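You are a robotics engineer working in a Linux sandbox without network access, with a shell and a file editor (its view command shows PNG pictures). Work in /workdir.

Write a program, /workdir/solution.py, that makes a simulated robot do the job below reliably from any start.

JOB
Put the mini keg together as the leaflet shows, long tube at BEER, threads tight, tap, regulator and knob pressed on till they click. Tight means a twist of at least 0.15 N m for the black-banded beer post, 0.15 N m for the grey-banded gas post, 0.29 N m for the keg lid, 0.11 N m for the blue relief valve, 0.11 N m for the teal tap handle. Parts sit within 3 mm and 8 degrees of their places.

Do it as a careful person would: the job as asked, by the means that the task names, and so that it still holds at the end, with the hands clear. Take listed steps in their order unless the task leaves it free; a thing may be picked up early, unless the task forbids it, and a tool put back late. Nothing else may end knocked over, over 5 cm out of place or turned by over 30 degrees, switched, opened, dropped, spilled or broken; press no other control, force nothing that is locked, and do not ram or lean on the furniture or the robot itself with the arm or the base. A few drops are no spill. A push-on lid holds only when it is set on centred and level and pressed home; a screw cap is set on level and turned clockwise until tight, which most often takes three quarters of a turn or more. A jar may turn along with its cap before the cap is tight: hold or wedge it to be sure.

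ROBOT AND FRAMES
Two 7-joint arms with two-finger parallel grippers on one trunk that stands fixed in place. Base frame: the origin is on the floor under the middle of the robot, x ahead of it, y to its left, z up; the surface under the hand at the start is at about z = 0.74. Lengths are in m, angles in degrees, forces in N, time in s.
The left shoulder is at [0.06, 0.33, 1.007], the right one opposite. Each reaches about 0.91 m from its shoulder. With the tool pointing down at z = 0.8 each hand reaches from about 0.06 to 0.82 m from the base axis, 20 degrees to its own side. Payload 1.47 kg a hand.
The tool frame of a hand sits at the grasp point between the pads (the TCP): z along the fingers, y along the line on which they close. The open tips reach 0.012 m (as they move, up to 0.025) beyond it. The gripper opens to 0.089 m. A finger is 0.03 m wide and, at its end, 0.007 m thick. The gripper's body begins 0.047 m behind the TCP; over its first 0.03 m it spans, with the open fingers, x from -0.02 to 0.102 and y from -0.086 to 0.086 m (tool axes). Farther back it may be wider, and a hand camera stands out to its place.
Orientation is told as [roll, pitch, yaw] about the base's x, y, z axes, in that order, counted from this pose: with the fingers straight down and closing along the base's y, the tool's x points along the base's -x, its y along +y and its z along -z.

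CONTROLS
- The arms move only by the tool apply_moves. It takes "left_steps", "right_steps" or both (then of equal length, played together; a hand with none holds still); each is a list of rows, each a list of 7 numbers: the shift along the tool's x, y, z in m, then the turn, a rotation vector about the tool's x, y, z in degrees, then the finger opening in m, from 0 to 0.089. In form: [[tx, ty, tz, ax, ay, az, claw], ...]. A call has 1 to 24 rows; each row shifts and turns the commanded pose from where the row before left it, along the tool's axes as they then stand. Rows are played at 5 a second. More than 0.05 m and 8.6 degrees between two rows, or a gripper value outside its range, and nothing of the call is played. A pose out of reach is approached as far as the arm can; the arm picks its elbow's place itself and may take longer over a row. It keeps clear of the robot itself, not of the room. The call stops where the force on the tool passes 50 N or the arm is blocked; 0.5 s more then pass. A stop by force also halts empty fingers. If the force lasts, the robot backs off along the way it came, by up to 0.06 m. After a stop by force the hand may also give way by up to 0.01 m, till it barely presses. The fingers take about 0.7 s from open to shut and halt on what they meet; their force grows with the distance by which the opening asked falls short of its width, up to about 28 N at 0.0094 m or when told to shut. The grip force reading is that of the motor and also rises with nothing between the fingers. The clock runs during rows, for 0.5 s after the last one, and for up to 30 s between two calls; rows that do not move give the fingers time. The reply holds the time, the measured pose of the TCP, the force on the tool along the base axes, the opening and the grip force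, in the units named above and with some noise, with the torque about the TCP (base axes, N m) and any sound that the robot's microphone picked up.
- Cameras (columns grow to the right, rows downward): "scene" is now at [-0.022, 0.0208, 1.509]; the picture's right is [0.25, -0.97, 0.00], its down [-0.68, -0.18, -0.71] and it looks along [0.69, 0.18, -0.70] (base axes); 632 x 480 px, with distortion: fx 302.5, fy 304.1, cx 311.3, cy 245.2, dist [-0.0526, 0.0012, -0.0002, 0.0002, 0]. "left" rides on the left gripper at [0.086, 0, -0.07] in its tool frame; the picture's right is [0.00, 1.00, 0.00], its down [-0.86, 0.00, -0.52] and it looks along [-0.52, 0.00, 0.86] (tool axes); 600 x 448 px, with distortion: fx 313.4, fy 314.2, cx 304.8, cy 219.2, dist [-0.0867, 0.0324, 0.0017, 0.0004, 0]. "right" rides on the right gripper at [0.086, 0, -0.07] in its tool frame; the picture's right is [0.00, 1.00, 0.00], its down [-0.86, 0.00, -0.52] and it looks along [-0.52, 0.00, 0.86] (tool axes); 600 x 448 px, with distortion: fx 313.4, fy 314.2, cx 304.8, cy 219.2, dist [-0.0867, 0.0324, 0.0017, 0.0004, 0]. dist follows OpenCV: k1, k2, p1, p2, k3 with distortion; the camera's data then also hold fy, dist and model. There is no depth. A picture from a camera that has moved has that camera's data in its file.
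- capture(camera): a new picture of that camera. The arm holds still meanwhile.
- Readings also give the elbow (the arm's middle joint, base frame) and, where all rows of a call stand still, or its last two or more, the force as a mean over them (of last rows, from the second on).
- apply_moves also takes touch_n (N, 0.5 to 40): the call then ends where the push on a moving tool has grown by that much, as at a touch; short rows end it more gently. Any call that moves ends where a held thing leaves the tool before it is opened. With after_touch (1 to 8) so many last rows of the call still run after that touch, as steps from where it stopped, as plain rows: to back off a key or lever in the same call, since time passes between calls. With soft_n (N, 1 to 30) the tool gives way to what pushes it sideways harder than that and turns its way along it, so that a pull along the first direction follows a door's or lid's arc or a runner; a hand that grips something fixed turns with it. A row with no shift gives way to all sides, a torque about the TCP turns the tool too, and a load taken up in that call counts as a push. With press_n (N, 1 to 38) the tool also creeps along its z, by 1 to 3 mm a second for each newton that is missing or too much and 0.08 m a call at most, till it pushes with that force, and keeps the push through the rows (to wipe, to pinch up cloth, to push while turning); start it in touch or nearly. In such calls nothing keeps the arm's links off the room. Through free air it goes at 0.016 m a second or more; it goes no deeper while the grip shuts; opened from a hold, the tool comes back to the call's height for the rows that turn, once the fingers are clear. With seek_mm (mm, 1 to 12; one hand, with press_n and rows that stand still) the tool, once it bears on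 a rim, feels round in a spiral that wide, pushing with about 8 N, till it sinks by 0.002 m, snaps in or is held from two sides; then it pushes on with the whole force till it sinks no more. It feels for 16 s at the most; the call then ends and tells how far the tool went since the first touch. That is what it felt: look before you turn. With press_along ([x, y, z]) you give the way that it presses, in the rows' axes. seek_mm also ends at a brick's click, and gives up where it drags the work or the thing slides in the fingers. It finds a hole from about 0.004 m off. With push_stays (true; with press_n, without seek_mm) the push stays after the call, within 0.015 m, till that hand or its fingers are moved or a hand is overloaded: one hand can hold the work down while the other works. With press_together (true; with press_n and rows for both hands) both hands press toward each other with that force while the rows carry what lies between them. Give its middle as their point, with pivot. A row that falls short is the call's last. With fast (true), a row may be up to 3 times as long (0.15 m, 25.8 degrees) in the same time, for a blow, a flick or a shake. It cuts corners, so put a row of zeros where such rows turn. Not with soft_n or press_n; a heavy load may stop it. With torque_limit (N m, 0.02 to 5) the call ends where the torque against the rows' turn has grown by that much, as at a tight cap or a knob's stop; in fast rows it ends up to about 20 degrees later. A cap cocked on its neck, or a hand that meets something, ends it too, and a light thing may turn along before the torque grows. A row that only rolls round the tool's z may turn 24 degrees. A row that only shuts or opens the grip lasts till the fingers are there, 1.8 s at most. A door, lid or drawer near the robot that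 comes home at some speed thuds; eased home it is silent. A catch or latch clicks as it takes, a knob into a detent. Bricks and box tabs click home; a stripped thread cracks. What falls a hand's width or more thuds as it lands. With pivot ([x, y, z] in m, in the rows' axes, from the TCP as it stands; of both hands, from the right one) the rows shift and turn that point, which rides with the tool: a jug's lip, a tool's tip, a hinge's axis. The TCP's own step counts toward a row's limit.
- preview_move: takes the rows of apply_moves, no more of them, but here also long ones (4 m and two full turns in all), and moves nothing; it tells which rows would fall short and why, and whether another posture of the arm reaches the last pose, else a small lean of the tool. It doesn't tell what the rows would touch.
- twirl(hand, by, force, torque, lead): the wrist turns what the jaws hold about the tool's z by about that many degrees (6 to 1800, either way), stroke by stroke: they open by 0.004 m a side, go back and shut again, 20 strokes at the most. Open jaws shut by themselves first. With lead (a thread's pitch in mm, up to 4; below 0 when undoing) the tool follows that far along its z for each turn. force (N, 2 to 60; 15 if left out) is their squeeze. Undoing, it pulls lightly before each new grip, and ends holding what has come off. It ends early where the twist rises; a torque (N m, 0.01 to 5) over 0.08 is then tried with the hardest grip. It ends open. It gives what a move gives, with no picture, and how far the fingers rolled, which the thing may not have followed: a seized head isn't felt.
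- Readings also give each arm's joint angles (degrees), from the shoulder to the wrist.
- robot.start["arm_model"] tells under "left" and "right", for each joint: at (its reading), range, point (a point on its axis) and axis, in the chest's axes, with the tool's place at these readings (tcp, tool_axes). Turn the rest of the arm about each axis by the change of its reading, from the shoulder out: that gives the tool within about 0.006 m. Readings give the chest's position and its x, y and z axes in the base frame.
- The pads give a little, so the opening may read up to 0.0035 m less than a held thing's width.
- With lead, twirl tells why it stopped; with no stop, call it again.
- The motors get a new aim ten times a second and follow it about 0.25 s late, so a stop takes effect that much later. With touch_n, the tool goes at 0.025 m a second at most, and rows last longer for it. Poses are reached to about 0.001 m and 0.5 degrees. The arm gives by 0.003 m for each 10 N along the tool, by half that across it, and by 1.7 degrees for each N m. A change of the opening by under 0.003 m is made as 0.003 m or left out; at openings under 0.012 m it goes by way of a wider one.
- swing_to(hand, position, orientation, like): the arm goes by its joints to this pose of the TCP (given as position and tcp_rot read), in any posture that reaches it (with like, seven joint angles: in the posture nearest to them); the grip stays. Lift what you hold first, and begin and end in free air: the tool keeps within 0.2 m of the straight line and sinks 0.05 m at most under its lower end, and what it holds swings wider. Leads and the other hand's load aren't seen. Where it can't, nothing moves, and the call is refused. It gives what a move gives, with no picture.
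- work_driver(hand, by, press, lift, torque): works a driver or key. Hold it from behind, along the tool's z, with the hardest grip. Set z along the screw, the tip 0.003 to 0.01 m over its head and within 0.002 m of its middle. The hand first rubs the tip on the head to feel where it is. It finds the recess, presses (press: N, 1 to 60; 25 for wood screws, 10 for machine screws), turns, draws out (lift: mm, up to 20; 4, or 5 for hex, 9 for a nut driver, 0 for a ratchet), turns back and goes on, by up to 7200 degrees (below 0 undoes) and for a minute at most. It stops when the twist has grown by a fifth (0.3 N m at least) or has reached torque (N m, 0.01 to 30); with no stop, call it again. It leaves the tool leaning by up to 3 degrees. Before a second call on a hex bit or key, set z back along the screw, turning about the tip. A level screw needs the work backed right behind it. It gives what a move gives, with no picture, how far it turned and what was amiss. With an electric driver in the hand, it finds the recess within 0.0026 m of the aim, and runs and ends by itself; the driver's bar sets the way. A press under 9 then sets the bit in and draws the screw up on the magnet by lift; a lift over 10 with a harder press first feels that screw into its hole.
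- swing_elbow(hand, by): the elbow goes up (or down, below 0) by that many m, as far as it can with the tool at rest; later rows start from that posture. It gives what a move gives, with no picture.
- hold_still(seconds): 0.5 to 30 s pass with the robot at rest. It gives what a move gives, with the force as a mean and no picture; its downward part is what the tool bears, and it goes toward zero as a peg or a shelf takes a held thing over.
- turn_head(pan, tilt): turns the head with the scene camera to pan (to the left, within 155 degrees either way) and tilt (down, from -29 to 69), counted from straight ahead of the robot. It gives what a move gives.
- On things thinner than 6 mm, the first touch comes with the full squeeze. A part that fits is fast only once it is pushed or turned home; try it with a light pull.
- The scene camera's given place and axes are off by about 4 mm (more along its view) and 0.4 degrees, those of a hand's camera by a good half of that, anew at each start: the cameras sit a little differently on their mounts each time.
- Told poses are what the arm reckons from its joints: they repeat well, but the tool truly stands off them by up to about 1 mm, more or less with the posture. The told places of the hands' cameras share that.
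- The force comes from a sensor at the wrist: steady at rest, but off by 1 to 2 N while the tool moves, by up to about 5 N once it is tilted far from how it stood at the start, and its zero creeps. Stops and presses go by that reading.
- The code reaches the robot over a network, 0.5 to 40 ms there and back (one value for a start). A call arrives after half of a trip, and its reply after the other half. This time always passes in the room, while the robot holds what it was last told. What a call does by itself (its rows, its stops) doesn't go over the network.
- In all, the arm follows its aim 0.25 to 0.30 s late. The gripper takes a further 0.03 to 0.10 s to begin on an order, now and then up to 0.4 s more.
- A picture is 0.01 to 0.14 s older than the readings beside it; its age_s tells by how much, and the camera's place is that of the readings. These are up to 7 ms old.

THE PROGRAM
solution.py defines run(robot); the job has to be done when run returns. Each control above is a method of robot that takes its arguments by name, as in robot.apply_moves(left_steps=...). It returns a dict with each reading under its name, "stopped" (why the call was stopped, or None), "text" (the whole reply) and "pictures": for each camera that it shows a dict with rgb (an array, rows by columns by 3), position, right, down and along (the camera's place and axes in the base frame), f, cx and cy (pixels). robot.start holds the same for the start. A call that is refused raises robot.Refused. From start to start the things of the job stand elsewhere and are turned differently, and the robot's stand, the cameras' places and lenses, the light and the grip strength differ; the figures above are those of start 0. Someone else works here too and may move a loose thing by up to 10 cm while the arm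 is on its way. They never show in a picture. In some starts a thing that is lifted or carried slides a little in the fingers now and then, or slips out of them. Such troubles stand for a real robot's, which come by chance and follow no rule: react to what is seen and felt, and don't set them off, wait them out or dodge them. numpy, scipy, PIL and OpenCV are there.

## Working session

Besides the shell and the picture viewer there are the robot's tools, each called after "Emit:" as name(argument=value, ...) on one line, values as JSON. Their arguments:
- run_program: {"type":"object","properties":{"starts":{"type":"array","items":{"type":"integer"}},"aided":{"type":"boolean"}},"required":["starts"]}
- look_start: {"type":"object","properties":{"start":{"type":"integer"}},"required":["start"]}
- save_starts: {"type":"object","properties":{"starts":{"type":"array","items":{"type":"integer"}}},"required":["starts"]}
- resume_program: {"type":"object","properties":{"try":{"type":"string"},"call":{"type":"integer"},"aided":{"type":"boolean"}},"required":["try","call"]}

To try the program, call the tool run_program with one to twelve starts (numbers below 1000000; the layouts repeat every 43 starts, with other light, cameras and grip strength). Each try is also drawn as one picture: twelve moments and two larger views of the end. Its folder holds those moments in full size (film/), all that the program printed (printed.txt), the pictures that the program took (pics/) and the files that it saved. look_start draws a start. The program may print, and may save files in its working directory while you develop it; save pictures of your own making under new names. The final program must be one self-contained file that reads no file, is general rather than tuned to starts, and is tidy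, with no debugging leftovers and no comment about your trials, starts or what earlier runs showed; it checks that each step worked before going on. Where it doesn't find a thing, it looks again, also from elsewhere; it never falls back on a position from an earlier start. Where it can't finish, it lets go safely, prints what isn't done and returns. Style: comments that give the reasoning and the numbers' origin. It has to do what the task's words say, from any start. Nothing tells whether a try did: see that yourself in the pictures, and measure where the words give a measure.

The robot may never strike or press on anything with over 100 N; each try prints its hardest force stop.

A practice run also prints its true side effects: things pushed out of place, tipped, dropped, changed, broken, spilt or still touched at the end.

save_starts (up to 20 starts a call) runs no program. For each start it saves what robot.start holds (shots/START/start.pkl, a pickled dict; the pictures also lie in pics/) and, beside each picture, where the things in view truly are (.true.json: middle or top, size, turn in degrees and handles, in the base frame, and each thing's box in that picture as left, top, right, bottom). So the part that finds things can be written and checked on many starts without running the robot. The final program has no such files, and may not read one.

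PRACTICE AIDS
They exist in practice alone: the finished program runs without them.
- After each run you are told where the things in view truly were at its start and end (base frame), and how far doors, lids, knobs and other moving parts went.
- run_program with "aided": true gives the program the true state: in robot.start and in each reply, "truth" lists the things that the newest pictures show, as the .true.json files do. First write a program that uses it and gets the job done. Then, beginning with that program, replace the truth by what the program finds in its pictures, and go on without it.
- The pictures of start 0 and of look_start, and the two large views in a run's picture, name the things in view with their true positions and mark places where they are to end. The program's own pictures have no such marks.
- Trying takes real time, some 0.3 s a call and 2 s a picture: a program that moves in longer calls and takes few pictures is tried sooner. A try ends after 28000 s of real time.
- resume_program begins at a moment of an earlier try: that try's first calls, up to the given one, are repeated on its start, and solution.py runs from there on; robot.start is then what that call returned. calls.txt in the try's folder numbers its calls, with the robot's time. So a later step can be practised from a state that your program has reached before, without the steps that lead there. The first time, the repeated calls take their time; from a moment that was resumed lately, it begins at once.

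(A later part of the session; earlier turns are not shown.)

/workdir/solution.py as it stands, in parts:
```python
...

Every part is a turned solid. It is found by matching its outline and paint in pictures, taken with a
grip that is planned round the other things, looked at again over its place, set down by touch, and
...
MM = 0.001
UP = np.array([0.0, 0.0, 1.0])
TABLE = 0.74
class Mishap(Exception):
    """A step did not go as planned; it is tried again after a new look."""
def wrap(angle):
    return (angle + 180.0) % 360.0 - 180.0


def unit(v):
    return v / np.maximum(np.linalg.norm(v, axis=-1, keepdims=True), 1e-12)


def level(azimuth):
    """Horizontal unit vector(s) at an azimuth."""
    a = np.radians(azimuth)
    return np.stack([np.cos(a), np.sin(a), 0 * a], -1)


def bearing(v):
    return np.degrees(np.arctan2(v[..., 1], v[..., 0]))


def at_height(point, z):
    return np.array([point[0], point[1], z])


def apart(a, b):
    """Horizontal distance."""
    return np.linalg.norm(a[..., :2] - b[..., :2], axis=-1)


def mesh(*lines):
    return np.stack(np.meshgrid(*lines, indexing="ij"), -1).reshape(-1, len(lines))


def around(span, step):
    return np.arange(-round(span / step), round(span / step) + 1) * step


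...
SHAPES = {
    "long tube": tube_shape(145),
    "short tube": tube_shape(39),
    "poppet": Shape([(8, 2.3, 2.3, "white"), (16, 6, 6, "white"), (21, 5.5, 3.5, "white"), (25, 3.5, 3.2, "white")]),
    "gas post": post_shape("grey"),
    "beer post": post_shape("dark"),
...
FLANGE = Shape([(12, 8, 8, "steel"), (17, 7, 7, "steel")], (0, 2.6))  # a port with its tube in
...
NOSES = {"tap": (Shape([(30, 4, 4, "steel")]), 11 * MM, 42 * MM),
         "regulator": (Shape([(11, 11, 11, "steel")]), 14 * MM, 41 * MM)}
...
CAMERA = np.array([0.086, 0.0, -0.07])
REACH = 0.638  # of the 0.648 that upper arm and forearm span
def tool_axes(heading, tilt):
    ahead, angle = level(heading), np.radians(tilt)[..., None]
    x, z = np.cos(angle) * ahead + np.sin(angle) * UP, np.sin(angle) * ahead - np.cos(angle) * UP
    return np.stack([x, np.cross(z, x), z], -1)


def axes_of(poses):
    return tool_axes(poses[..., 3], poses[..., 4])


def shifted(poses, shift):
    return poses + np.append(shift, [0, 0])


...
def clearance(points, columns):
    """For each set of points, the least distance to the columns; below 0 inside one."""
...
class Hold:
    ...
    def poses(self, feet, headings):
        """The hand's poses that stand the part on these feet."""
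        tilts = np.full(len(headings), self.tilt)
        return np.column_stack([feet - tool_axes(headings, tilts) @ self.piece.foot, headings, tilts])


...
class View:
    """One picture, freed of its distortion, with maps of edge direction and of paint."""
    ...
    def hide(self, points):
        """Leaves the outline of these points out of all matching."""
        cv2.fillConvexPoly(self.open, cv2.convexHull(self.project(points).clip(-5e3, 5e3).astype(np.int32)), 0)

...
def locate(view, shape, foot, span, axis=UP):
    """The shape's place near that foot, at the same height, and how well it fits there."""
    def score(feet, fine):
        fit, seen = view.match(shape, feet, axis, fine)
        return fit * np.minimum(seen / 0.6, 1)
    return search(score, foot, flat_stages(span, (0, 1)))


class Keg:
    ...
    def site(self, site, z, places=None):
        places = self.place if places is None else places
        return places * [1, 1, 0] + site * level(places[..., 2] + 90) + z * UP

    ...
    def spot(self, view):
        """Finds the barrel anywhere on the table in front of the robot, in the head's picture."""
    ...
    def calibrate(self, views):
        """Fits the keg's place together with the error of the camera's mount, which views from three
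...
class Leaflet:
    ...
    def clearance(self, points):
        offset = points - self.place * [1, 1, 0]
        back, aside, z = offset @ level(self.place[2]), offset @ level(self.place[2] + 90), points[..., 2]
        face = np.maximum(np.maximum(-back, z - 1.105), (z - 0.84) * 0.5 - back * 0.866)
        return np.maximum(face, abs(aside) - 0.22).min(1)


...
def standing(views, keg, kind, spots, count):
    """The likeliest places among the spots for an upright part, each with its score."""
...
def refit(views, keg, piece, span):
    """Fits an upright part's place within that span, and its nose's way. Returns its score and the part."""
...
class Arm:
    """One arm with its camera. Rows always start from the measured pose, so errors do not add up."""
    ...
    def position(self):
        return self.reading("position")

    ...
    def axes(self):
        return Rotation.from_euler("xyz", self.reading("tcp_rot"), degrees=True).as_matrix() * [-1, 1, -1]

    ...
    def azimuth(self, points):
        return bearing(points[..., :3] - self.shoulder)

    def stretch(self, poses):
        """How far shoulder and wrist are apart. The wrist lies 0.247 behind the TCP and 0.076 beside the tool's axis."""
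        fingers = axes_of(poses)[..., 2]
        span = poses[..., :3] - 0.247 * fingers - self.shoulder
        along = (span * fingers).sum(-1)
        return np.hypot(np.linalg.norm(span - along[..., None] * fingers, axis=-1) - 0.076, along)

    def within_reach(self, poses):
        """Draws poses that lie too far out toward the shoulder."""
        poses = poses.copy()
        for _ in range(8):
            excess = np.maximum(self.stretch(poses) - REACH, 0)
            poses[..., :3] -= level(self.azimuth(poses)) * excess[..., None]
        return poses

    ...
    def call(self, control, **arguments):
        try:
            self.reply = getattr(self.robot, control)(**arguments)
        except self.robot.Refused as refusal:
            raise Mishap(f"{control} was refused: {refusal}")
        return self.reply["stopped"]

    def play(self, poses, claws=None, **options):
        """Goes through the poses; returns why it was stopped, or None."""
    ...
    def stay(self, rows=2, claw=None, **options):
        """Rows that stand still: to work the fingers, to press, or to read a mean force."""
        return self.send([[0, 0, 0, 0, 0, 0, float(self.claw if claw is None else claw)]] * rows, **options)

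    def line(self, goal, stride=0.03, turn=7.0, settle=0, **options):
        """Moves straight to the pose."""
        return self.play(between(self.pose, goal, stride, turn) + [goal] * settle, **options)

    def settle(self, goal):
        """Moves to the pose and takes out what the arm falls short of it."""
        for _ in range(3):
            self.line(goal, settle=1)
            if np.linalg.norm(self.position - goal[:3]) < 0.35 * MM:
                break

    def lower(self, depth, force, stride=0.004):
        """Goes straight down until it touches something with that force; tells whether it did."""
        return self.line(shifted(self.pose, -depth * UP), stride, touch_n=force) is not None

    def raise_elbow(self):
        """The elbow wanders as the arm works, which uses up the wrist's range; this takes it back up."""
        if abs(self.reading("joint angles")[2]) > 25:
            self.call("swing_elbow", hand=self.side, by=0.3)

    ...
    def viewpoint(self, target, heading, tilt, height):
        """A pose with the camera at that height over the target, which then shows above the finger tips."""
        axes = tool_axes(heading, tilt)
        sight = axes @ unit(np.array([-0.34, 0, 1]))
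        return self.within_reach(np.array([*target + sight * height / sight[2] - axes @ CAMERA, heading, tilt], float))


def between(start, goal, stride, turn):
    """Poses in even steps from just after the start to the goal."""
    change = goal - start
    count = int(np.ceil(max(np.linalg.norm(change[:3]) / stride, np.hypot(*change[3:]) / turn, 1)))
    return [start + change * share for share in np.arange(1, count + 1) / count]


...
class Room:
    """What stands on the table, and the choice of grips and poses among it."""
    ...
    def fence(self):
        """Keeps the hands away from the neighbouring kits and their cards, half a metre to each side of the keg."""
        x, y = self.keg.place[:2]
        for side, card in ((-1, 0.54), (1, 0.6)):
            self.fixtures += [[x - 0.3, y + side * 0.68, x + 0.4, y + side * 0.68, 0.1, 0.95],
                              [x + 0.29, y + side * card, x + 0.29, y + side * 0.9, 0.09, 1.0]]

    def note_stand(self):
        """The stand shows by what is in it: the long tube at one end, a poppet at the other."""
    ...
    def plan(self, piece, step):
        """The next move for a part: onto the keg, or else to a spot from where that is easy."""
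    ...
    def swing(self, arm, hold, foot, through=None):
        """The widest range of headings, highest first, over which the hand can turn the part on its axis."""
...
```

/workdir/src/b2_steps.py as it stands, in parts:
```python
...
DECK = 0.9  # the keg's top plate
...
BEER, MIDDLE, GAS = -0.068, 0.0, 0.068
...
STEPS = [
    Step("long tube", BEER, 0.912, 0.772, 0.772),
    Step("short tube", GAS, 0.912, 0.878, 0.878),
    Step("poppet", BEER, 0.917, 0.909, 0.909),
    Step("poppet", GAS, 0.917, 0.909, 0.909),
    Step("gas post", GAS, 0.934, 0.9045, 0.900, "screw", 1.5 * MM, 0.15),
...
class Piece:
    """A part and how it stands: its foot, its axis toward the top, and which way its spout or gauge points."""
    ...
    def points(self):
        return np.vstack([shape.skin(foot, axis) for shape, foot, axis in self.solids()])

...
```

```bash
cd /workdir && cat > src/g_job.py <<'E'


# ---------------------------------------------------------------------------------------------- the work

class Job:
    def __init__(self, robot):
        self.robot = robot
        self.arms = [Arm(robot, "right"), Arm(robot, "left")]
        self.room = Room(self.arms)
        self.keg = self.room.keg
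        self.steps = list(STEPS)  # those still to do

    def run(self):
        self.find_keg()
        self.survey()
        while self.steps:
            self.do(self.steps[0])
            self.steps.pop(0)
        for arm in self.arms:
            self.park(arm)

    def do(self, step):
        for _ in range(6):
            try:
                return self.mount(step)
            except Mishap as mishap:
                print(f"{step.kind}: {mishap}")
                self.let_go()
                self.survey()
        raise Mishap("too many tries")

    # ------------------------------------------------------------------ getting about

    def fly(self, arm, goal):
        """Goes up, across at the lowest height that leaves 25 mm to everything, and down."""
        arm.raise_elbow()
        start, goal = arm.pose, goal.copy()
        goal[3] = arm.azimuth(goal) + wrap(goal[3] - arm.azimuth(goal))
        stride, turn = (0.04, 8.0) if arm.held else (0.07, 18.0)
        load, most = [arm.held.points()] if arm.held else [], -1
        for height in np.arange(max(start[2], goal[2]), 1.25, 0.015):
            ends = [shifted(pose, (height - pose[2]) * UP) for pose in (start, goal)]
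            crossing = arm.within_reach(np.array(ends[:1] + between(*ends, 0.02, 8)))
            room = self.room.clearance(arm.points(crossing, max(arm.gap, arm.claw), load)).min()
            if room > most:
                most, best = room, ends
            if room > 0.025:
                break
        path = []
        for here, there in zip([start] + best, best + [goal]):
            if abs(there - here).max() > 0.002:
                path += between(here, there, stride, turn) + [there]
        path = arm.within_reach(np.array(path + [goal]))
        if arm.play(path, fast=not arm.held):
            raise Mishap("the arm was stopped on its way")
        if np.linalg.norm(arm.position - path[-1, :3]) > 0.005 or abs(arm.pose - path[-1])[3:].max() > 3:
            arm.call("swing_elbow", hand=arm.side, by=0.3)
            arm.line(path[-1], settle=2)
            if np.linalg.norm(arm.position - path[-1, :3]) > 0.005:
                raise Mishap("the arm fell short")

    def park(self, arm):
        if not arm.parked:
            self.fly(arm, np.array([0.34, 0.58 * arm.sign, 1.1, arm.sign * 30.0, 0]))
            arm.parked = True

    def travel(self, arm, goal):
        for other in self.arms:
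            if other is not arm:
                self.park(other)
        self.fly(arm, goal)

    def rise(self, arm, height):
        """Goes straight up, as far as the arm reaches."""
        goal = shifted(arm.pose, height * UP)
        while arm.stretch(goal) > REACH + 0.005 and goal[2] > arm.position[2] + 0.01:
            goal[2] -= 0.005
        arm.line(goal, stride=0.02)

    def let_go(self):
        for arm in self.arms:
            if not arm.parked:
                arm.held = None
                arm.stay(1, claw=max(arm.claw, arm.gap + 0.012))
                self.rise(arm, 0.04)

    # ------------------------------------------------------------------ looking round

    def find_keg(self):
        """Spots keg and leaflet with the head, then has each hand look at the keg from three sides."""
        for arm in self.arms:
            arm.claw = 0.0
            self.park(arm)
        self.robot.turn_head(pan=0, tilt=50)
        scene = View(self.robot.capture(camera="scene")["pictures"]["scene"])
        if self.keg.spot(scene) < 0.3:
            raise Mishap("the keg was not seen")
        seen_at = self.keg.place.copy()
        self.room.leaflet.fit([scene], seen_at + [0.22, 0, 0], 0.08, 14)
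        views = []
        for arm in self.arms:
            target = self.keg.site(MIDDLE, DECK + 0.012)
            for turn, tilt, height in ((-100, 0, 0.2), (0, 20, 0.17), (100, 0, 0.2)):
                self.travel(arm, arm.viewpoint(target, arm.azimuth(target) + turn, tilt, height))
                views.append(arm.look())
            self.keg.place, _ = self.keg.fit(views[-3:], 0.018, 9)
            arm.mount = self.keg.calibrate(views[-3:])
        # The head sees the leaflet off by as much as the keg.
        self.room.leaflet.fit(views, self.room.leaflet.place + (self.keg.place - seen_at) * [1, 1, 0], 0.008, 2)
        self.room.fence()

    def survey(self):
        """Looks over the table from eight places and notes every part that is still needed."""
        views, middle = [], self.keg.site(MIDDLE, TABLE)
        for arm in sorted(self.arms, key=lambda arm: arm.parked):
            arm.claw = 0.0
            for ahead, aside in ((-0.07, 0.1), (0.15, 0.13), (0.13, 0.34), (-0.06, 0.34)):
                self.travel(arm, arm.viewpoint(middle + [ahead, aside * arm.sign, 0], 0.0, 20.0, 0.36))
                views.append(arm.look())
        self.take_stock(views)

    def take_stock(self, views):
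        wanted = [step.kind for step in self.steps]
        spots = self.keg.site(MIDDLE, TABLE) + mesh(around(0.26, 0.004), around(0.48, 0.004), [0])
        spots = spots[(apart(spots, self.keg.place) > 0.105) & (self.room.leaflet.clearance(spots[:, None]) > 0.005)]
        found = []
        for kind in dict.fromkeys(wanted):
            for lift in (IN_STAND[kind] - TABLE, 0) if kind in IN_STAND else (0,):
                found += standing(views, self.keg, kind, spots + lift * UP, 4)
        self.room.loose = []
        for score, piece in sorted(found, key=lambda pair: -pair[0]):
            if score > 0.12 and piece.kind in wanted and all(apart(piece.foot, other.foot) > 0.015 for other in self.room.loose):
                wanted.remove(piece.kind)
                self.room.loose.append(piece)
        self.room.note_stand()

    # ------------------------------------------------------------------ one part

    def mount(self, step):
        arm, hold = self.fetch(step)
        self.set_on(arm, hold, step)
        if step.fixing == "screw":
            arm, hold = self.screw(arm, hold, step)
        elif step.fixing == "snap":
            self.snap(arm, step)
        self.release(arm, hold)
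        self.check(arm, step)
        if step.kind != "gasket":
            self.keg.tops[step.site] = (FLANGE, DECK) if "tube" in step.kind else (SHAPES[step.kind], step.home)

    def fetch(self, step):
        """Brings the part over its place, by way of the table if no one grip serves both ends."""
        for _ in range(6):
            piece = next((piece for piece in self.room.loose if piece.kind == step.kind), None)
            if not piece:
                raise Mishap("it was not found")
            move = self.room.plan(piece, step)
            if not self.take(move, piece):
                continue
            if move.goal.foot[2] > TABLE + 0.02:
                self.hover(move.arm, move.hold, step, move.place[3])
                return move.arm, move.hold
            self.put_down(move)
        raise Mishap("it could not be fetched")

    def take(self, move, piece):
        """Looks at the part from just over it and grips it. Tells False if it stands elsewhere than planned for."""
        arm, hold = move.arm, move.hold
        arm.claw = hold.opening
        self.travel(arm, shifted(move.pick, hold.rise * UP))
        found = self.confirm(arm.look(), piece)
        turned = 0 if piece.nose is None else wrap(bearing(found.nose) - bearing(piece.nose))
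        moved = apart(found.foot, piece.foot)
        piece.foot, piece.nose = found.foot, found.nose
        if moved > 0.005 or abs(turned) > 10:
            return False
        pose = hold.poses(piece.foot, np.array([arm.pose[3] + turned]))[0]
        above = shifted(pose, (hold.rise - 0.01) * UP)
        if arm.play(between(arm.pose, above, 0.005, 5) + between(above, pose, 0.005, 5) + [pose], touch_n=5):
            raise Mishap("the fingers met something on the way down")
        if np.linalg.norm(arm.position - pose[:3]) > 0.6 * MM:
            arm.settle(pose)
        arm.stay(1, claw=0.0)
        if abs(arm.gap - hold.width) > 0.004:
            raise Mishap(f"the fingers shut to {arm.gap / MM:.0f} mm")
        # The pads have drawn it to their middle; along them it is where it was seen.
        taken = piece.moved(arm.axes.T, -arm.axes.T @ arm.position)
        taken.foot[1] = hold.piece.foot[1]
        arm.held = hold.piece = taken
        self.room.loose.remove(piece)
        self.rise(arm, 0.035)
        return True

    def confirm(self, view, piece):
        score, found = refit([view], self.keg, piece, 0.008)
        if score < 0.15:
            raise Mishap("it is no longer where it was")
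        return found

    def put_down(self, move):
        arm = move.arm
        self.fly(arm, shifted(move.place, 0.02 * UP))
        arm.lower(0.025, 2.5)
        self.room.loose.append(arm.load)
        self.room.loose[-1].foot[2], self.room.loose[-1].axis = TABLE, UP
        self.release(arm, move.hold)

    def release(self, arm, hold):
        arm.held = None
        arm.stay(1, claw=hold.opening - 0.004)
        self.rise(arm, hold.rise)

    def hover(self, arm, hold, step, heading):
        """Holds the part off to the side of its place as the camera sees it, so that both show."""
        pose = hold.poses(self.keg.site(step.site, step.entry), np.array([heading]))[0]
        sight = unit(hold.piece.foot - CAMERA)
        aside = axes_of(pose) @ np.cross(sight, [0, 1, 0]) * (min(self.keg.tops[step.site][0].radius, 0.023) + max(hold.piece.shape.radius, 0.014))
        self.fly(arm, shifted(pose, aside + (0.008 + max(0, -aside[2])) * UP))

    def sight(self, arm, hold, step):
        """Measures the part in the hand and its place on the keg in one picture, so that the camera's errors cancel."""
        view = arm.look()
        load = arm.load
        foot, fit = locate(view, load.shape, load.foot, 0.003, load.axis)
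        if fit > 0.25:
            hold.piece.foot += arm.axes.T @ (foot - load.foot)
        view.hide(arm.load.points())
        place, fit = self.keg.fit([view], 0.0045, 0)
        if fit < 0.2:
            raise Mishap("the keg is no longer where it was")
        self.keg.place = place
        shape, z = self.keg.tops[step.site]
        foot, fit = locate(view, shape, self.keg.site(step.site, z), 0.0014)
        return foot if fit > 0.25 else self.keg.site(step.site, z)

    def set_on(self, arm, hold, step):
        """Lowers the part onto its place until it touches, and checks by the depth that it went in."""
        target = self.sight(arm, hold, step)
        heading = arm.pose[3]
        if step.kind in NOSES:
            heading += wrap(hold.heading(self.room.goal(step).nose) - heading)
        rest = self.room.goal(step).foot[2]
        over = hold.poses(at_height(target, step.entry + 0.003), np.array([heading]))[0]
        arm.line(shifted(over, (arm.position[2] - over[2]) * UP), stride=0.02)
        for miss in [np.zeros(3), *(0.8 * MM * level(heading + np.array([0, 180, 90, 270.0])))]:
            self.aim(arm, shifted(over, miss), at_height(target + miss, step.entry + 0.003))
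            arm.lower(step.entry + 0.003 - rest + 0.004, 2.5)
            if arm.load.foot[2] < min(rest + 0.004, step.entry - 0.003) or step.entry - rest < 0.004:
                return
        raise Mishap("it would not go in")

    def aim(self, arm, pose, foot):
        """Brings the held part's foot to within 0.25 mm of that point."""
        arm.line(pose, stride=0.02, settle=1)
        for _ in range(3):
            error = foot - arm.load.foot
            if apart(error, 0 * UP) > 0.25 * MM:
                arm.line(shifted(arm.pose, error), settle=1)

    def snap(self, arm, step):
        """Presses the part down until it clicks."""
        for force in (24, 32):
            arm.stay(8, press_n=force, press_along=(arm.axes.T @ -UP).tolist())
            if "heard" in arm.reply["text"]:
                break
        else:
            raise Mishap("it did not click")
        arm.line(shifted(arm.pose, 0.006 * UP * 0))

    def screw(self, arm, hold, step):
        """Turns the part clockwise stroke by stroke: fast and with a light grip until the twist rises, then slowly."""
        foot, turned, snug = arm.load.foot, 0.0, False
        foot[2] = step.rest
        high, low = self.room.swing(arm, hold, foot, arm.pose[3])
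        while turned < 2400:
            if not snug:
                arm.stay(1, claw=arm.gap - 0.004)
                snug, done = self.stroke(arm, hold, step, foot, low, 23.5 if abs(hold.tilt) < 2 else 8, 0.07)
                turned += done
            if snug and arm.pose[3] > low + 20:
                arm.stay(1, claw=0.0)
                tight, done = self.stroke(arm, hold, step, foot, max(low, arm.pose[3] - 60), 2.5, 1.4 * step.twist)
                turned += done
                arm.stay(3)
                if tight:
                    return arm, hold
                snug = False
            arm.held = None
            arm.stay(1, claw=hold.width + 0.01)
            back = 60 * np.floor((high - arm.pose[3]) / 60)
            if back < 60:
                raise Mishap("there is no room to turn it")
            headings = arm.pose[3] + np.linspace(0, back, 1 + int(np.ceil(back / 20)))
            arm.play(hold.poses(foot, np.append(headings[1:], [headings[-1]] * 2)), fast=True)
            arm.stay(1, claw=hold.width - 0.004)
        raise Mishap("it does not get tight")

    def stroke(self, arm, hold, step, foot, low, stride, limit):
        """Turns down to that heading, following the thread. Tells whether the twist stopped it, and how far it went."""
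        start = arm.pose[3]
        headings = np.linspace(start, low, 1 + max(1, int(np.ceil((start - low) / stride))))[1:]
        feet = foot - np.outer(np.minimum((start - headings) / 360 * step.pitch, foot[2] - step.home), UP)
        stopped = arm.play(hold.poses(feet, headings), torque_limit=limit, fast=stride > 8.5)
        done = start - arm.pose[3]
        foot[2] = max(step.home, foot[2] - done / 360 * step.pitch)
        return stopped is not None, done

    def check(self, arm, step):
        arm.look()


def run(robot):
    job = Job(robot)
    try:
        job.run()
    except Mishap as mishap:
        job.let_go()
        print(f"Not finished ({mishap}); left to do:", ", ".join(step.kind for step in job.steps))
E
sed -i 's/^WALL =/IN_STAND = {"long tube": 0.748, "poppet": 0.760}  # height of the foot\nWALL =/' src/b2_steps.py
cat > src/z_dev.py <<'E'


# ============================== development only ==============================
import pickle, time, traceback, builtins, os
np.set_printoptions(precision=4, suppress=True, linewidth=200)
NAMES={'long dip tube':'long tube','short dip tube':'short tube','poppet':'poppet','grey-banded gas post':'gas post','black-banded beer post':'beer post','lid gasket':'gasket','keg lid':'lid','blue relief valve':'valve','black beer tap':'tap','grey gas regulator':'regulator','teal tap handle':'handle','yellow pressure knob':'knob'}
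class DEV: job=None; n=0; calls=0; t=0; tag=''; truth=None; T={}; log=None; cheat=False
def note(*a):
    if DEV.log is None: DEV.log=open('log.txt','w')
    builtins.print(*a,file=DEV.log,flush=True)
def print(*a): note('!!',*a); builtins.print('t%.0f'%DEV.t,*a)
def truefoot(t):
    n=NAMES[t['name']]; c=np.array(t['centre']); off={'tap':0.016,'regulator':0.0045}.get(n,0)
    return at_height(c-off*level(np.array(t['yaw']-90.)),t['foot_top_z'][0])
class Spy:
    def __init__(s,r): s.r=r; s.start=r.start; s.Refused=r.Refused; s.last=r.start
    def __getattr__(s,name):
        def f(**k):
            out=getattr(s.r,name)(**k); DEV.calls+=1
            if name=='capture':
                c=k['camera']; p=dict(out['pictures'][c]); DEV.n+=1; DEV.truth=out.get('truth'); j=DEV.job
                a=[a for a in j.arms if a.side==c]
                fr=[f.name for f in traceback.extract_stack()[:-1] if f.name not in('look','f','wrapped')][-1]
                p.update(cam=c,tag=fr+' '+(j.steps[0].kind if j.steps else ''),truth=DEV.truth,call=DEV.calls,read={kk:v for kk,v in s.last.items() if kk not in('pictures','truth')},
                         keg=j.keg.place.copy(),todo=len(j.steps),leaflet=j.room.leaflet.place.copy(),mount=a[0].mount.copy() if a else None,
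                         held=a and a[0].held and (a[0].held.kind,a[0].held.foot.copy(),a[0].held.axis.copy(),a[0].held.nose),
                         loose=[(q.kind,q.foot.copy(),q.axis.copy(),q.nose) for q in j.room.loose])
                pickle.dump(p,open('p%03d.pkl'%DEV.n,'wb')); note('#%d   pic %03d %s'%(DEV.calls,DEV.n,p['tag']))
                for t in DEV.truth or []:
                    if t['name'] in NAMES and a and a[0].held and NAMES[t['name']]==a[0].held.kind and np.linalg.norm(np.array(t['centre'])-a[0].load.middle)<0.04:
                        note('      in hand true-believed (heading frame)',(tool_axes(a[0].pose[3],0.).T@(truefoot(t)+UP*a[0].held.shape.height/2-a[0].load.middle)*[1000,1000,-1000]).round(1),'tilt',t['tilt'],'nose',None if a[0].held.nose is None else wrap(t['yaw']-90-bearing(a[0].load.nose)).round())
                return out
            s.last=out; DEV.t=out['t']; h=k.get('hand') or ('left' if 'left_steps' in k else 'right')
            extra=[l for l in out['text'].split('\n') if not l.startswith(('left','right','chest','head','t:','truth','stopped'))]
            R=Rotation.from_euler('xyz',out[h+'_tcp_rot'],degrees=True).as_matrix()*[-1,1,-1]
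            fr=[f.name for f in traceback.extract_stack()[:-1] if f.name not in('call','send','play','line','stay','f','wrapped')][-1]
            note('#%d t%.1f %s %s n%d'%(DEV.calls,out['t'],h[0],fr if name=='apply_moves' else name,len(k.get(h+'_steps',[]))),','.join('%s=%s'%(kk[:6],np.round(v,2)) for kk,v in k.items() if 'steps' not in kk and kk!='hand' and v is not False),
                 '%.4f %.4f %.4f'%tuple(out[h+'_position']),'h%.1f t%.1f'%(wrap(bearing(R[:,1])+90),np.degrees(np.arctan2(R[2,0],-R[2,2]))),'F%.1f,%.1f,%.1f'%tuple(out[h+'_contact_force']),'Tz%.2f'%out[h+'_wrist_torque'][2],'g%.1f/%.0f'%(out[h+'_finger_gap']*1000,out[h+'_gripper_force']),
                 'q3=%.0f q7=%.0f'%(out[h+'_joint angles'][2],out[h+'_joint angles'][6]),(out['stopped'] or '')[:110],*[e[:200] for e in extra])
            return out
        return f
def true_pieces(truth):
    return [(Piece(NAMES[t['name']],truefoot(t),UP,level(t['yaw']-90.) if NAMES[t['name']] in NOSES else None),t) for t in truth or [] if t['name'] in NAMES]
def wrap_method(cls,name,after=None,before=None):
    old=getattr(cls,name)
    def wrapped(self,*a,**k):
        if before: before(self,*a)
        r=old(self,*a,**k)
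        if after:
            o=after(self,r,*a)
            if o is not None: r=o
        return r
    setattr(cls,name,wrapped)
_look=Arm.look
def look(self):
    v=_look(self); v.truth=DEV.truth; return v
Arm.look=look
def after_stock(job,r,views):
    T={}
    for v in views:
        for p,t in true_pieces(v.truth): T[(p.kind,tuple(t['centre']))]=(p,t)
    want=[s.kind for s in job.steps]; good=[]
    for p,t in T.values():
        if p.kind not in want or (apart(p.foot,job.keg.place)<0.08 and p.foot[2]>0.76 and p.kind=='poppet'): continue
        m=[q for q in job.room.loose if q.kind==p.kind and np.linalg.norm(q.middle-p.middle)<0.006 and (p.nose is None or p.nose@q.nose>0.96)]
        if t['tilt']>5: print('LYING',p.kind,t['centre'],t['tilt'],t['yaw'])
        elif not m: print('MISSED',p.kind,(p.foot-job.keg.site(0,0)).round(3))
        if t['tilt']<=5: good.append(m[0] if m else p)
    if T and DEV.cheat: job.room.loose=good; job.room.note_stand()
    note('stock',[(q.kind,q.foot.round(3).tolist()) for q in job.room.loose],'keg',job.keg.place,'leaflet',job.room.leaflet.place)
wrap_method(Job,'take_stock',after_stock)
def after_confirm(job,r,view,piece):
    c=[(p,t) for p,t in true_pieces(view.truth) if p.kind==piece.kind]
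    if c:
        p,t=min(c,key=lambda c:apart(c[0].foot,piece.foot)); note('      confirm err',((r.foot-p.foot)*1000).round(1),'nose',None if p.nose is None else wrap(bearing(r.nose)-bearing(p.nose)).round(),'moved',(apart(p.foot,piece.foot)*1000).round())
        if DEV.cheat and (apart(r.foot,p.foot)>0.003 or (p.nose is not None and p.nose@r.nose<0.99)): print('BAD CONFIRM',p.kind); return p
wrap_method(Job,'confirm',after_confirm)
def after_plan(room,m,piece,step): note('== plan',piece.kind,m.arm.side,'cost %.1f tilt %.0f width %.0f'%(m.cost,m.hold.tilt,m.hold.width*1000),'pick',m.pick,'place',m.place)
wrap_method(Room,'plan',after_plan)
def before_sight(job,arm,hold,step): DEV.f0=hold.piece.foot.copy(); DEV.k0=job.keg.place.copy()
def after_sight(job,r,arm,hold,step): note('      sight: in hand moved',((hold.piece.foot-DEV.f0)*1000).round(1),'keg moved',((job.keg.place-DEV.k0)*1000).round(1),'site',((r-job.keg.site(step.site,r[2]))*1000).round(1))
wrap_method(Job,'sight',after_sight,before_sight)
def after_check(job,r,arm,step):
    for p,t in true_pieces(DEV.truth):
        if p.kind==step.kind and apart(p.foot,job.keg.site(step.site,0))<0.04:
            e=(p.foot-job.keg.site(step.site,step.home))*1000; note('      CHECK',step.kind,e.round(1),'tilt',t['tilt'],'yaw',t['yaw'])
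            if abs(e[2])>1.6: print('NOT HOME',step.kind,e.round(1))
wrap_method(Job,'check',after_check)
_init=Job.__init__
def init(self,robot): _init(self,robot); DEV.job=self
Job.__init__=init
_run=run
def run(robot):
    t0=time.time(); DEV.cheat=CHEAT
    try: _run(Spy(robot))
    except Exception: note(traceback.format_exc()); builtins.print(traceback.format_exc()[-700:])
    builtins.print('real %.0f cpu %.0f'%(time.time()-t0,time.process_time()))
E
cat > tmp/build.sh <<'E'
#!/bin/sh
# usage: build.sh final | dev [True|False]
cd /workdir
if [ "$1" = final ]; then cat src/[a-y]*.py > solution.py; else (cat src/[a-z]*.py; echo "CHEAT=${2:-False}"; [ -n "$3" ] && cat $3) > solution.py; fi
python3 -c "import ast;ast.parse(open('solution.py').read())" && wc -l solution.py
E
chmod +x tmp/build.sh; tmp/build.sh dev True
```

```text
1370 solution.py
```

Emit:
run_program(starts=[14,0], aided=true)

```text
start 14: the program ran to its end; ended at 5 s after 2 calls; force stops 0; side effects: none; picture: runs/017_start14/film.png
truly, at the start (base frame, m): long dip tube middle [0.587, 0.328, 0.82], turned -83.0 degrees; poppet middle [0.598, 0.232, 0.772], turned -83.0 degrees; short dip tube middle [0.692, 0.116, 0.759], turned -83.0 degrees; poppet middle [0.604, 0.185, 0.772], turned -83.0 degrees; lid gasket middle [0.341, 0.116, 0.743], turned -62.0 degrees; black-banded beer post middle [0.717, 0.289, 0.76], turned -95.0 degrees; black beer tap middle [0.637, -0.17, 0.772], turned 125.0 degrees; grey-banded gas post middle [0.479, 0.225, 0.76], turned -138.0 degrees; grey gas regulator middle [0.671, -0.253, 0.772], turned -4.0 degrees; keg lid middle [0.588, -0.285, 0.749], turned -3.0 degrees; blue relief valve middle [0.401, -0.086, 0.75],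 turned 3.0 degrees; teal tap handle middle [0.521, -0.216, 0.767], turned -141.0 degrees; yellow pressure knob middle [0.411, -0.217, 0.747], turned 26.0 degrees; valve rest middle [0.52, -0.27, 0.745], turned -90.0 degrees; mini keg middle [0.55, 0.0, 0.843], turned -90.0 degrees; worn washer middle [0.41, -0.5, 0.744], turned -90.0 degrees
truly, at the end (base frame, m): long dip tube middle [0.587, 0.328, 0.82], turned -83.0 degrees; poppet middle [0.598, 0.232, 0.772], turned -83.0 degrees; short dip tube middle [0.692, 0.116, 0.759], turned -83.0 degrees; poppet middle [0.604, 0.185, 0.772], turned -83.0 degrees; lid gasket middle [0.341, 0.116, 0.743], turned -62.0 degrees; black-banded beer post middle [0.717, 0.289, 0.76], turned -95.0 degrees; black beer tap middle [0.637, -0.17, 0.772], turned 125.0 degrees; grey-banded gas post middle [0.479, 0.225, 0.76], turned -138.0 degrees; grey gas regulator middle [0.671, -0.253, 0.772], turned -4.0 degrees; keg lid middle [0.588, -0.285, 0.749], turned -3.0 degrees; blue relief valve middle [0.401, -0.086, 0.75], turned 3.0 degrees; teal tap handle middle [0.521, -0.216, 0.767], turned -141.0 degrees; yellow pressure knob middle [0.411, -0.217, 0.747], turned 26.0 degrees; knurled bonnet middle [0.41, -0.6, 0.75], turned 90.0 degrees; worn washer middle [0.41, -0.5, 0.744], turned -90.0 degrees; new washer middle [0.51, -0.5, 0.756], turned -90.0 degrees
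    return _wrapfunc(a, 'round', decimals=decimals, out=out)
    return _wrapit(obj, method, *args, **kwds)
    result = getattr(arr, method)(*args, **kwds)
numpy._core._exceptions._UFuncOutputCastingError: Cannot cast ufunc 'multiply' output from dtype('float64') to dtype('bool') with casting rule 'same_kind'

real 5 cpu 1

start 0: the program ran to its end; ended at 4 s after 1 calls; force stops 0; side effects: none; picture: runs/017_start0/film.png
truly, at the start (base frame, m): long dip tube middle [0.631, 0.422, 0.82], turned -68.0 degrees; poppet middle [0.684, 0.288, 0.772], turned -68.0 degrees; lid gasket middle [0.481, 0.47, 0.743], turned -91.0 degrees; black-banded beer post middle [0.494, 0.362, 0.76], turned 5.0 degrees; black beer tap middle [0.675, -0.124, 0.772], turned 134.0 degrees; grey-banded gas post middle [0.434, 0.365, 0.76], turned -41.0 degrees; grey gas regulator middle [0.647, -0.247, 0.772], turned 47.0 degrees; keg lid middle [0.564, -0.087, 0.749], turned 41.0 degrees; blue relief valve middle [0.448, 0.083, 0.75], turned -118.0 degrees; teal tap handle middle [0.417, 0.008, 0.767], turned -8.0 degrees; yellow pressure knob middle [0.472, -0.049, 0.747], turned 163.0 degrees; valve rest middle [0.57, -0.17, 0.745], turned -90.0 degrees; mini keg middle [0.6, 0.1, 0.843], turned -90.0 degrees; blue hose plug middle [0.411, 0.699, 0.748], turned 0.0 degrees; blue gas hose middle [0.445, 0.609, 0.744]; worn washer middle [0.46, -0.4, 0.744], turned -90.0 degrees
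truly, at the end (base frame, m): long dip tube middle [0.631, 0.422, 0.82], turned -68.0 degrees; poppet middle [0.684, 0.288, 0.772], turned -68.0 degrees; lid gasket middle [0.481, 0.47, 0.743], turned -91.0 degrees; black-banded beer post middle [0.494, 0.362, 0.76], turned 5.0 degrees; black beer tap middle [0.675, -0.124, 0.772], turned 134.0 degrees; grey-banded gas post middle [0.434, 0.365, 0.76], turned -41.0 degrees; grey gas regulator middle [0.647, -0.247, 0.772], turned 47.0 degrees; keg lid middle [0.564, -0.087, 0.749], turned 41.0 degrees; blue relief valve middle [0.448, 0.083, 0.75], turned -118.0 degrees; teal tap handle middle [0.417, 0.008, 0.767], turned -8.0 degrees; yellow pressure knob middle [0.472, -0.049, 0.747], turned 163.0 degrees; knurled bonnet middle [0.46, -0.5, 0.75], turned 90.0 degrees; blue hose plug middle [0.411, 0.699, 0.748], turned 0.0 degrees; blue gas hose middle [0.445, 0.609, 0.744]; worn washer middle [0.46, -0.4, 0.744], turned -90.0 degrees; blue hose plug middle [0.479, 0.699, 0.748], turned 0.0 degrees
    return _wrapfunc(a, 'round', decimals=decimals, out=out)
    return _wrapit(obj, method, *args, **kwds)
    result = getattr(arr, method)(*args, **kwds)
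numpy._core._exceptions._UFuncOutputCastingError: Cannot cast ufunc 'multiply' output from dtype('float64') to dtype('bool') with casting rule 'same_kind'

real 3 cpu 1
```

```bash
cd /workdir && sed -i "s/np.round(v,2)) for kk,v in k.items()/np.round(np.array(v,float),2)) for kk,v in k.items()/" src/z_dev.py && tmp/build.sh dev True && wc -l src/*
```

```text
1370 solution.py
   62 src/a_head.py
  139 src/b1_shape.py
   68 src/b2_steps.py
  104 src/b3_hand.py
  118 src/c_view.py
  178 src/d_fit.py
  146 src/e_arm.py
  139 src/f_plan.py
  318 src/g_job.py
   97 src/z_dev.py
 1369 total
```

Emit:
run_program(starts=[14], aided=true)

```text
start 14: the program ran to its end; ended at 504 s after 217 calls; force stops 0; side effects: none; picture: runs/018_start14/film.png
truly, at the start (base frame, m): long dip tube middle [0.587, 0.328, 0.82], turned -83.0 degrees; poppet middle [0.598, 0.232, 0.772], turned -83.0 degrees; short dip tube middle [0.692, 0.116, 0.759], turned -83.0 degrees; poppet middle [0.604, 0.185, 0.772], turned -83.0 degrees; lid gasket middle [0.341, 0.116, 0.743], turned -62.0 degrees; black-banded beer post middle [0.717, 0.289, 0.76], turned -95.0 degrees; black beer tap middle [0.637, -0.17, 0.772], turned 125.0 degrees; grey-banded gas post middle [0.479, 0.225, 0.76], turned -138.0 degrees; grey gas regulator middle [0.671, -0.253, 0.772], turned -4.0 degrees; keg lid middle [0.588, -0.285, 0.749], turned -3.0 degrees; blue relief valve middle [0.401, -0.086, 0.75], turned 3.0 degrees; teal tap handle middle [0.521, -0.216, 0.767], turned -141.0 degrees; yellow pressure knob middle [0.411, -0.217, 0.747], turned 26.0 degrees; valve rest middle [0.52, -0.27, 0.745], turned -90.0 degrees; mini keg middle [0.55, 0.0, 0.843], turned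 -90.0 degrees; worn washer middle [0.41, -0.5, 0.744], turned -90.0 degrees
truly, at the end (base frame, m): poppet middle [0.598, 0.232, 0.772], turned -83.0 degrees; poppet middle [0.604, 0.185, 0.772], turned -83.0 degrees; lid gasket middle [0.341, 0.116, 0.743], turned -62.0 degrees; black-banded beer post middle [0.717, 0.289, 0.76], turned -95.0 degrees; black beer tap middle [0.637, -0.17, 0.772], turned 125.0 degrees; grey-banded gas post middle [0.479, 0.225, 0.76], turned -138.0 degrees; grey gas regulator middle [0.671, -0.253, 0.772], turned -4.0 degrees; keg lid middle [0.588, -0.285, 0.749], turned -3.0 degrees; blue relief valve middle [0.401, -0.086, 0.75], turned 3.0 degrees; teal tap handle middle [0.521, -0.216, 0.767], turned -141.0 degrees; yellow pressure knob middle [0.411, -0.217, 0.747], turned 26.0 degrees; blue gas hose middle [0.395, 0.509, 0.744]; tube stand middle [0.596, 0.256, 0.754], turned -83.0 degrees; red gas hose middle [0.51, 0.509, 0.744]; knurled bonnet middle [0.41, -0.6, 0.75], turned 90.0 degrees; worn washer middle [0.41, -0.5, 0.744], turned -90.0 degrees
t62 MISSED long tube [0.036 0.326 0.748]
t62 MISSED regulator [ 0.12 -0.25  0.74]
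t171 long tube: it would not go in
t194 MISSED long tube [-0.002 -0.07   0.772]
t194 MISSED regulator [ 0.12  -0.251  0.74 ]
t226 long tube: it is no longer where it was
t250 MISSED long tube [-0.002 -0.07   0.772]
t250 MISSED regulator [ 0.12  -0.251  0.74 ]
t283 long tube: it is no longer where it was
t306 MISSED long tube [-0.002 -0.07   0.772]
t306 MISSED regulator [ 0.12  -0.251  0.74 ]
t338 long tube: it is no longer where it was
t362 MISSED long tube [-0.002 -0.07   0.772]
t394 long tube: it is no longer where it was
t417 MISSED long tube [-0.002 -0.07   0.772]
t417 MISSED regulator [ 0.12  -0.251  0.74 ]
t449 long tube: it is no longer where it was
t472 MISSED long tube [-0.002 -0.07   0.772]
t504 Not finished (too many tries); left to do: long tube, short tube, poppet, poppet, gas post, beer post, gasket, lid, valve, tap, regulator, handle, knob
real 804 cpu 314
```

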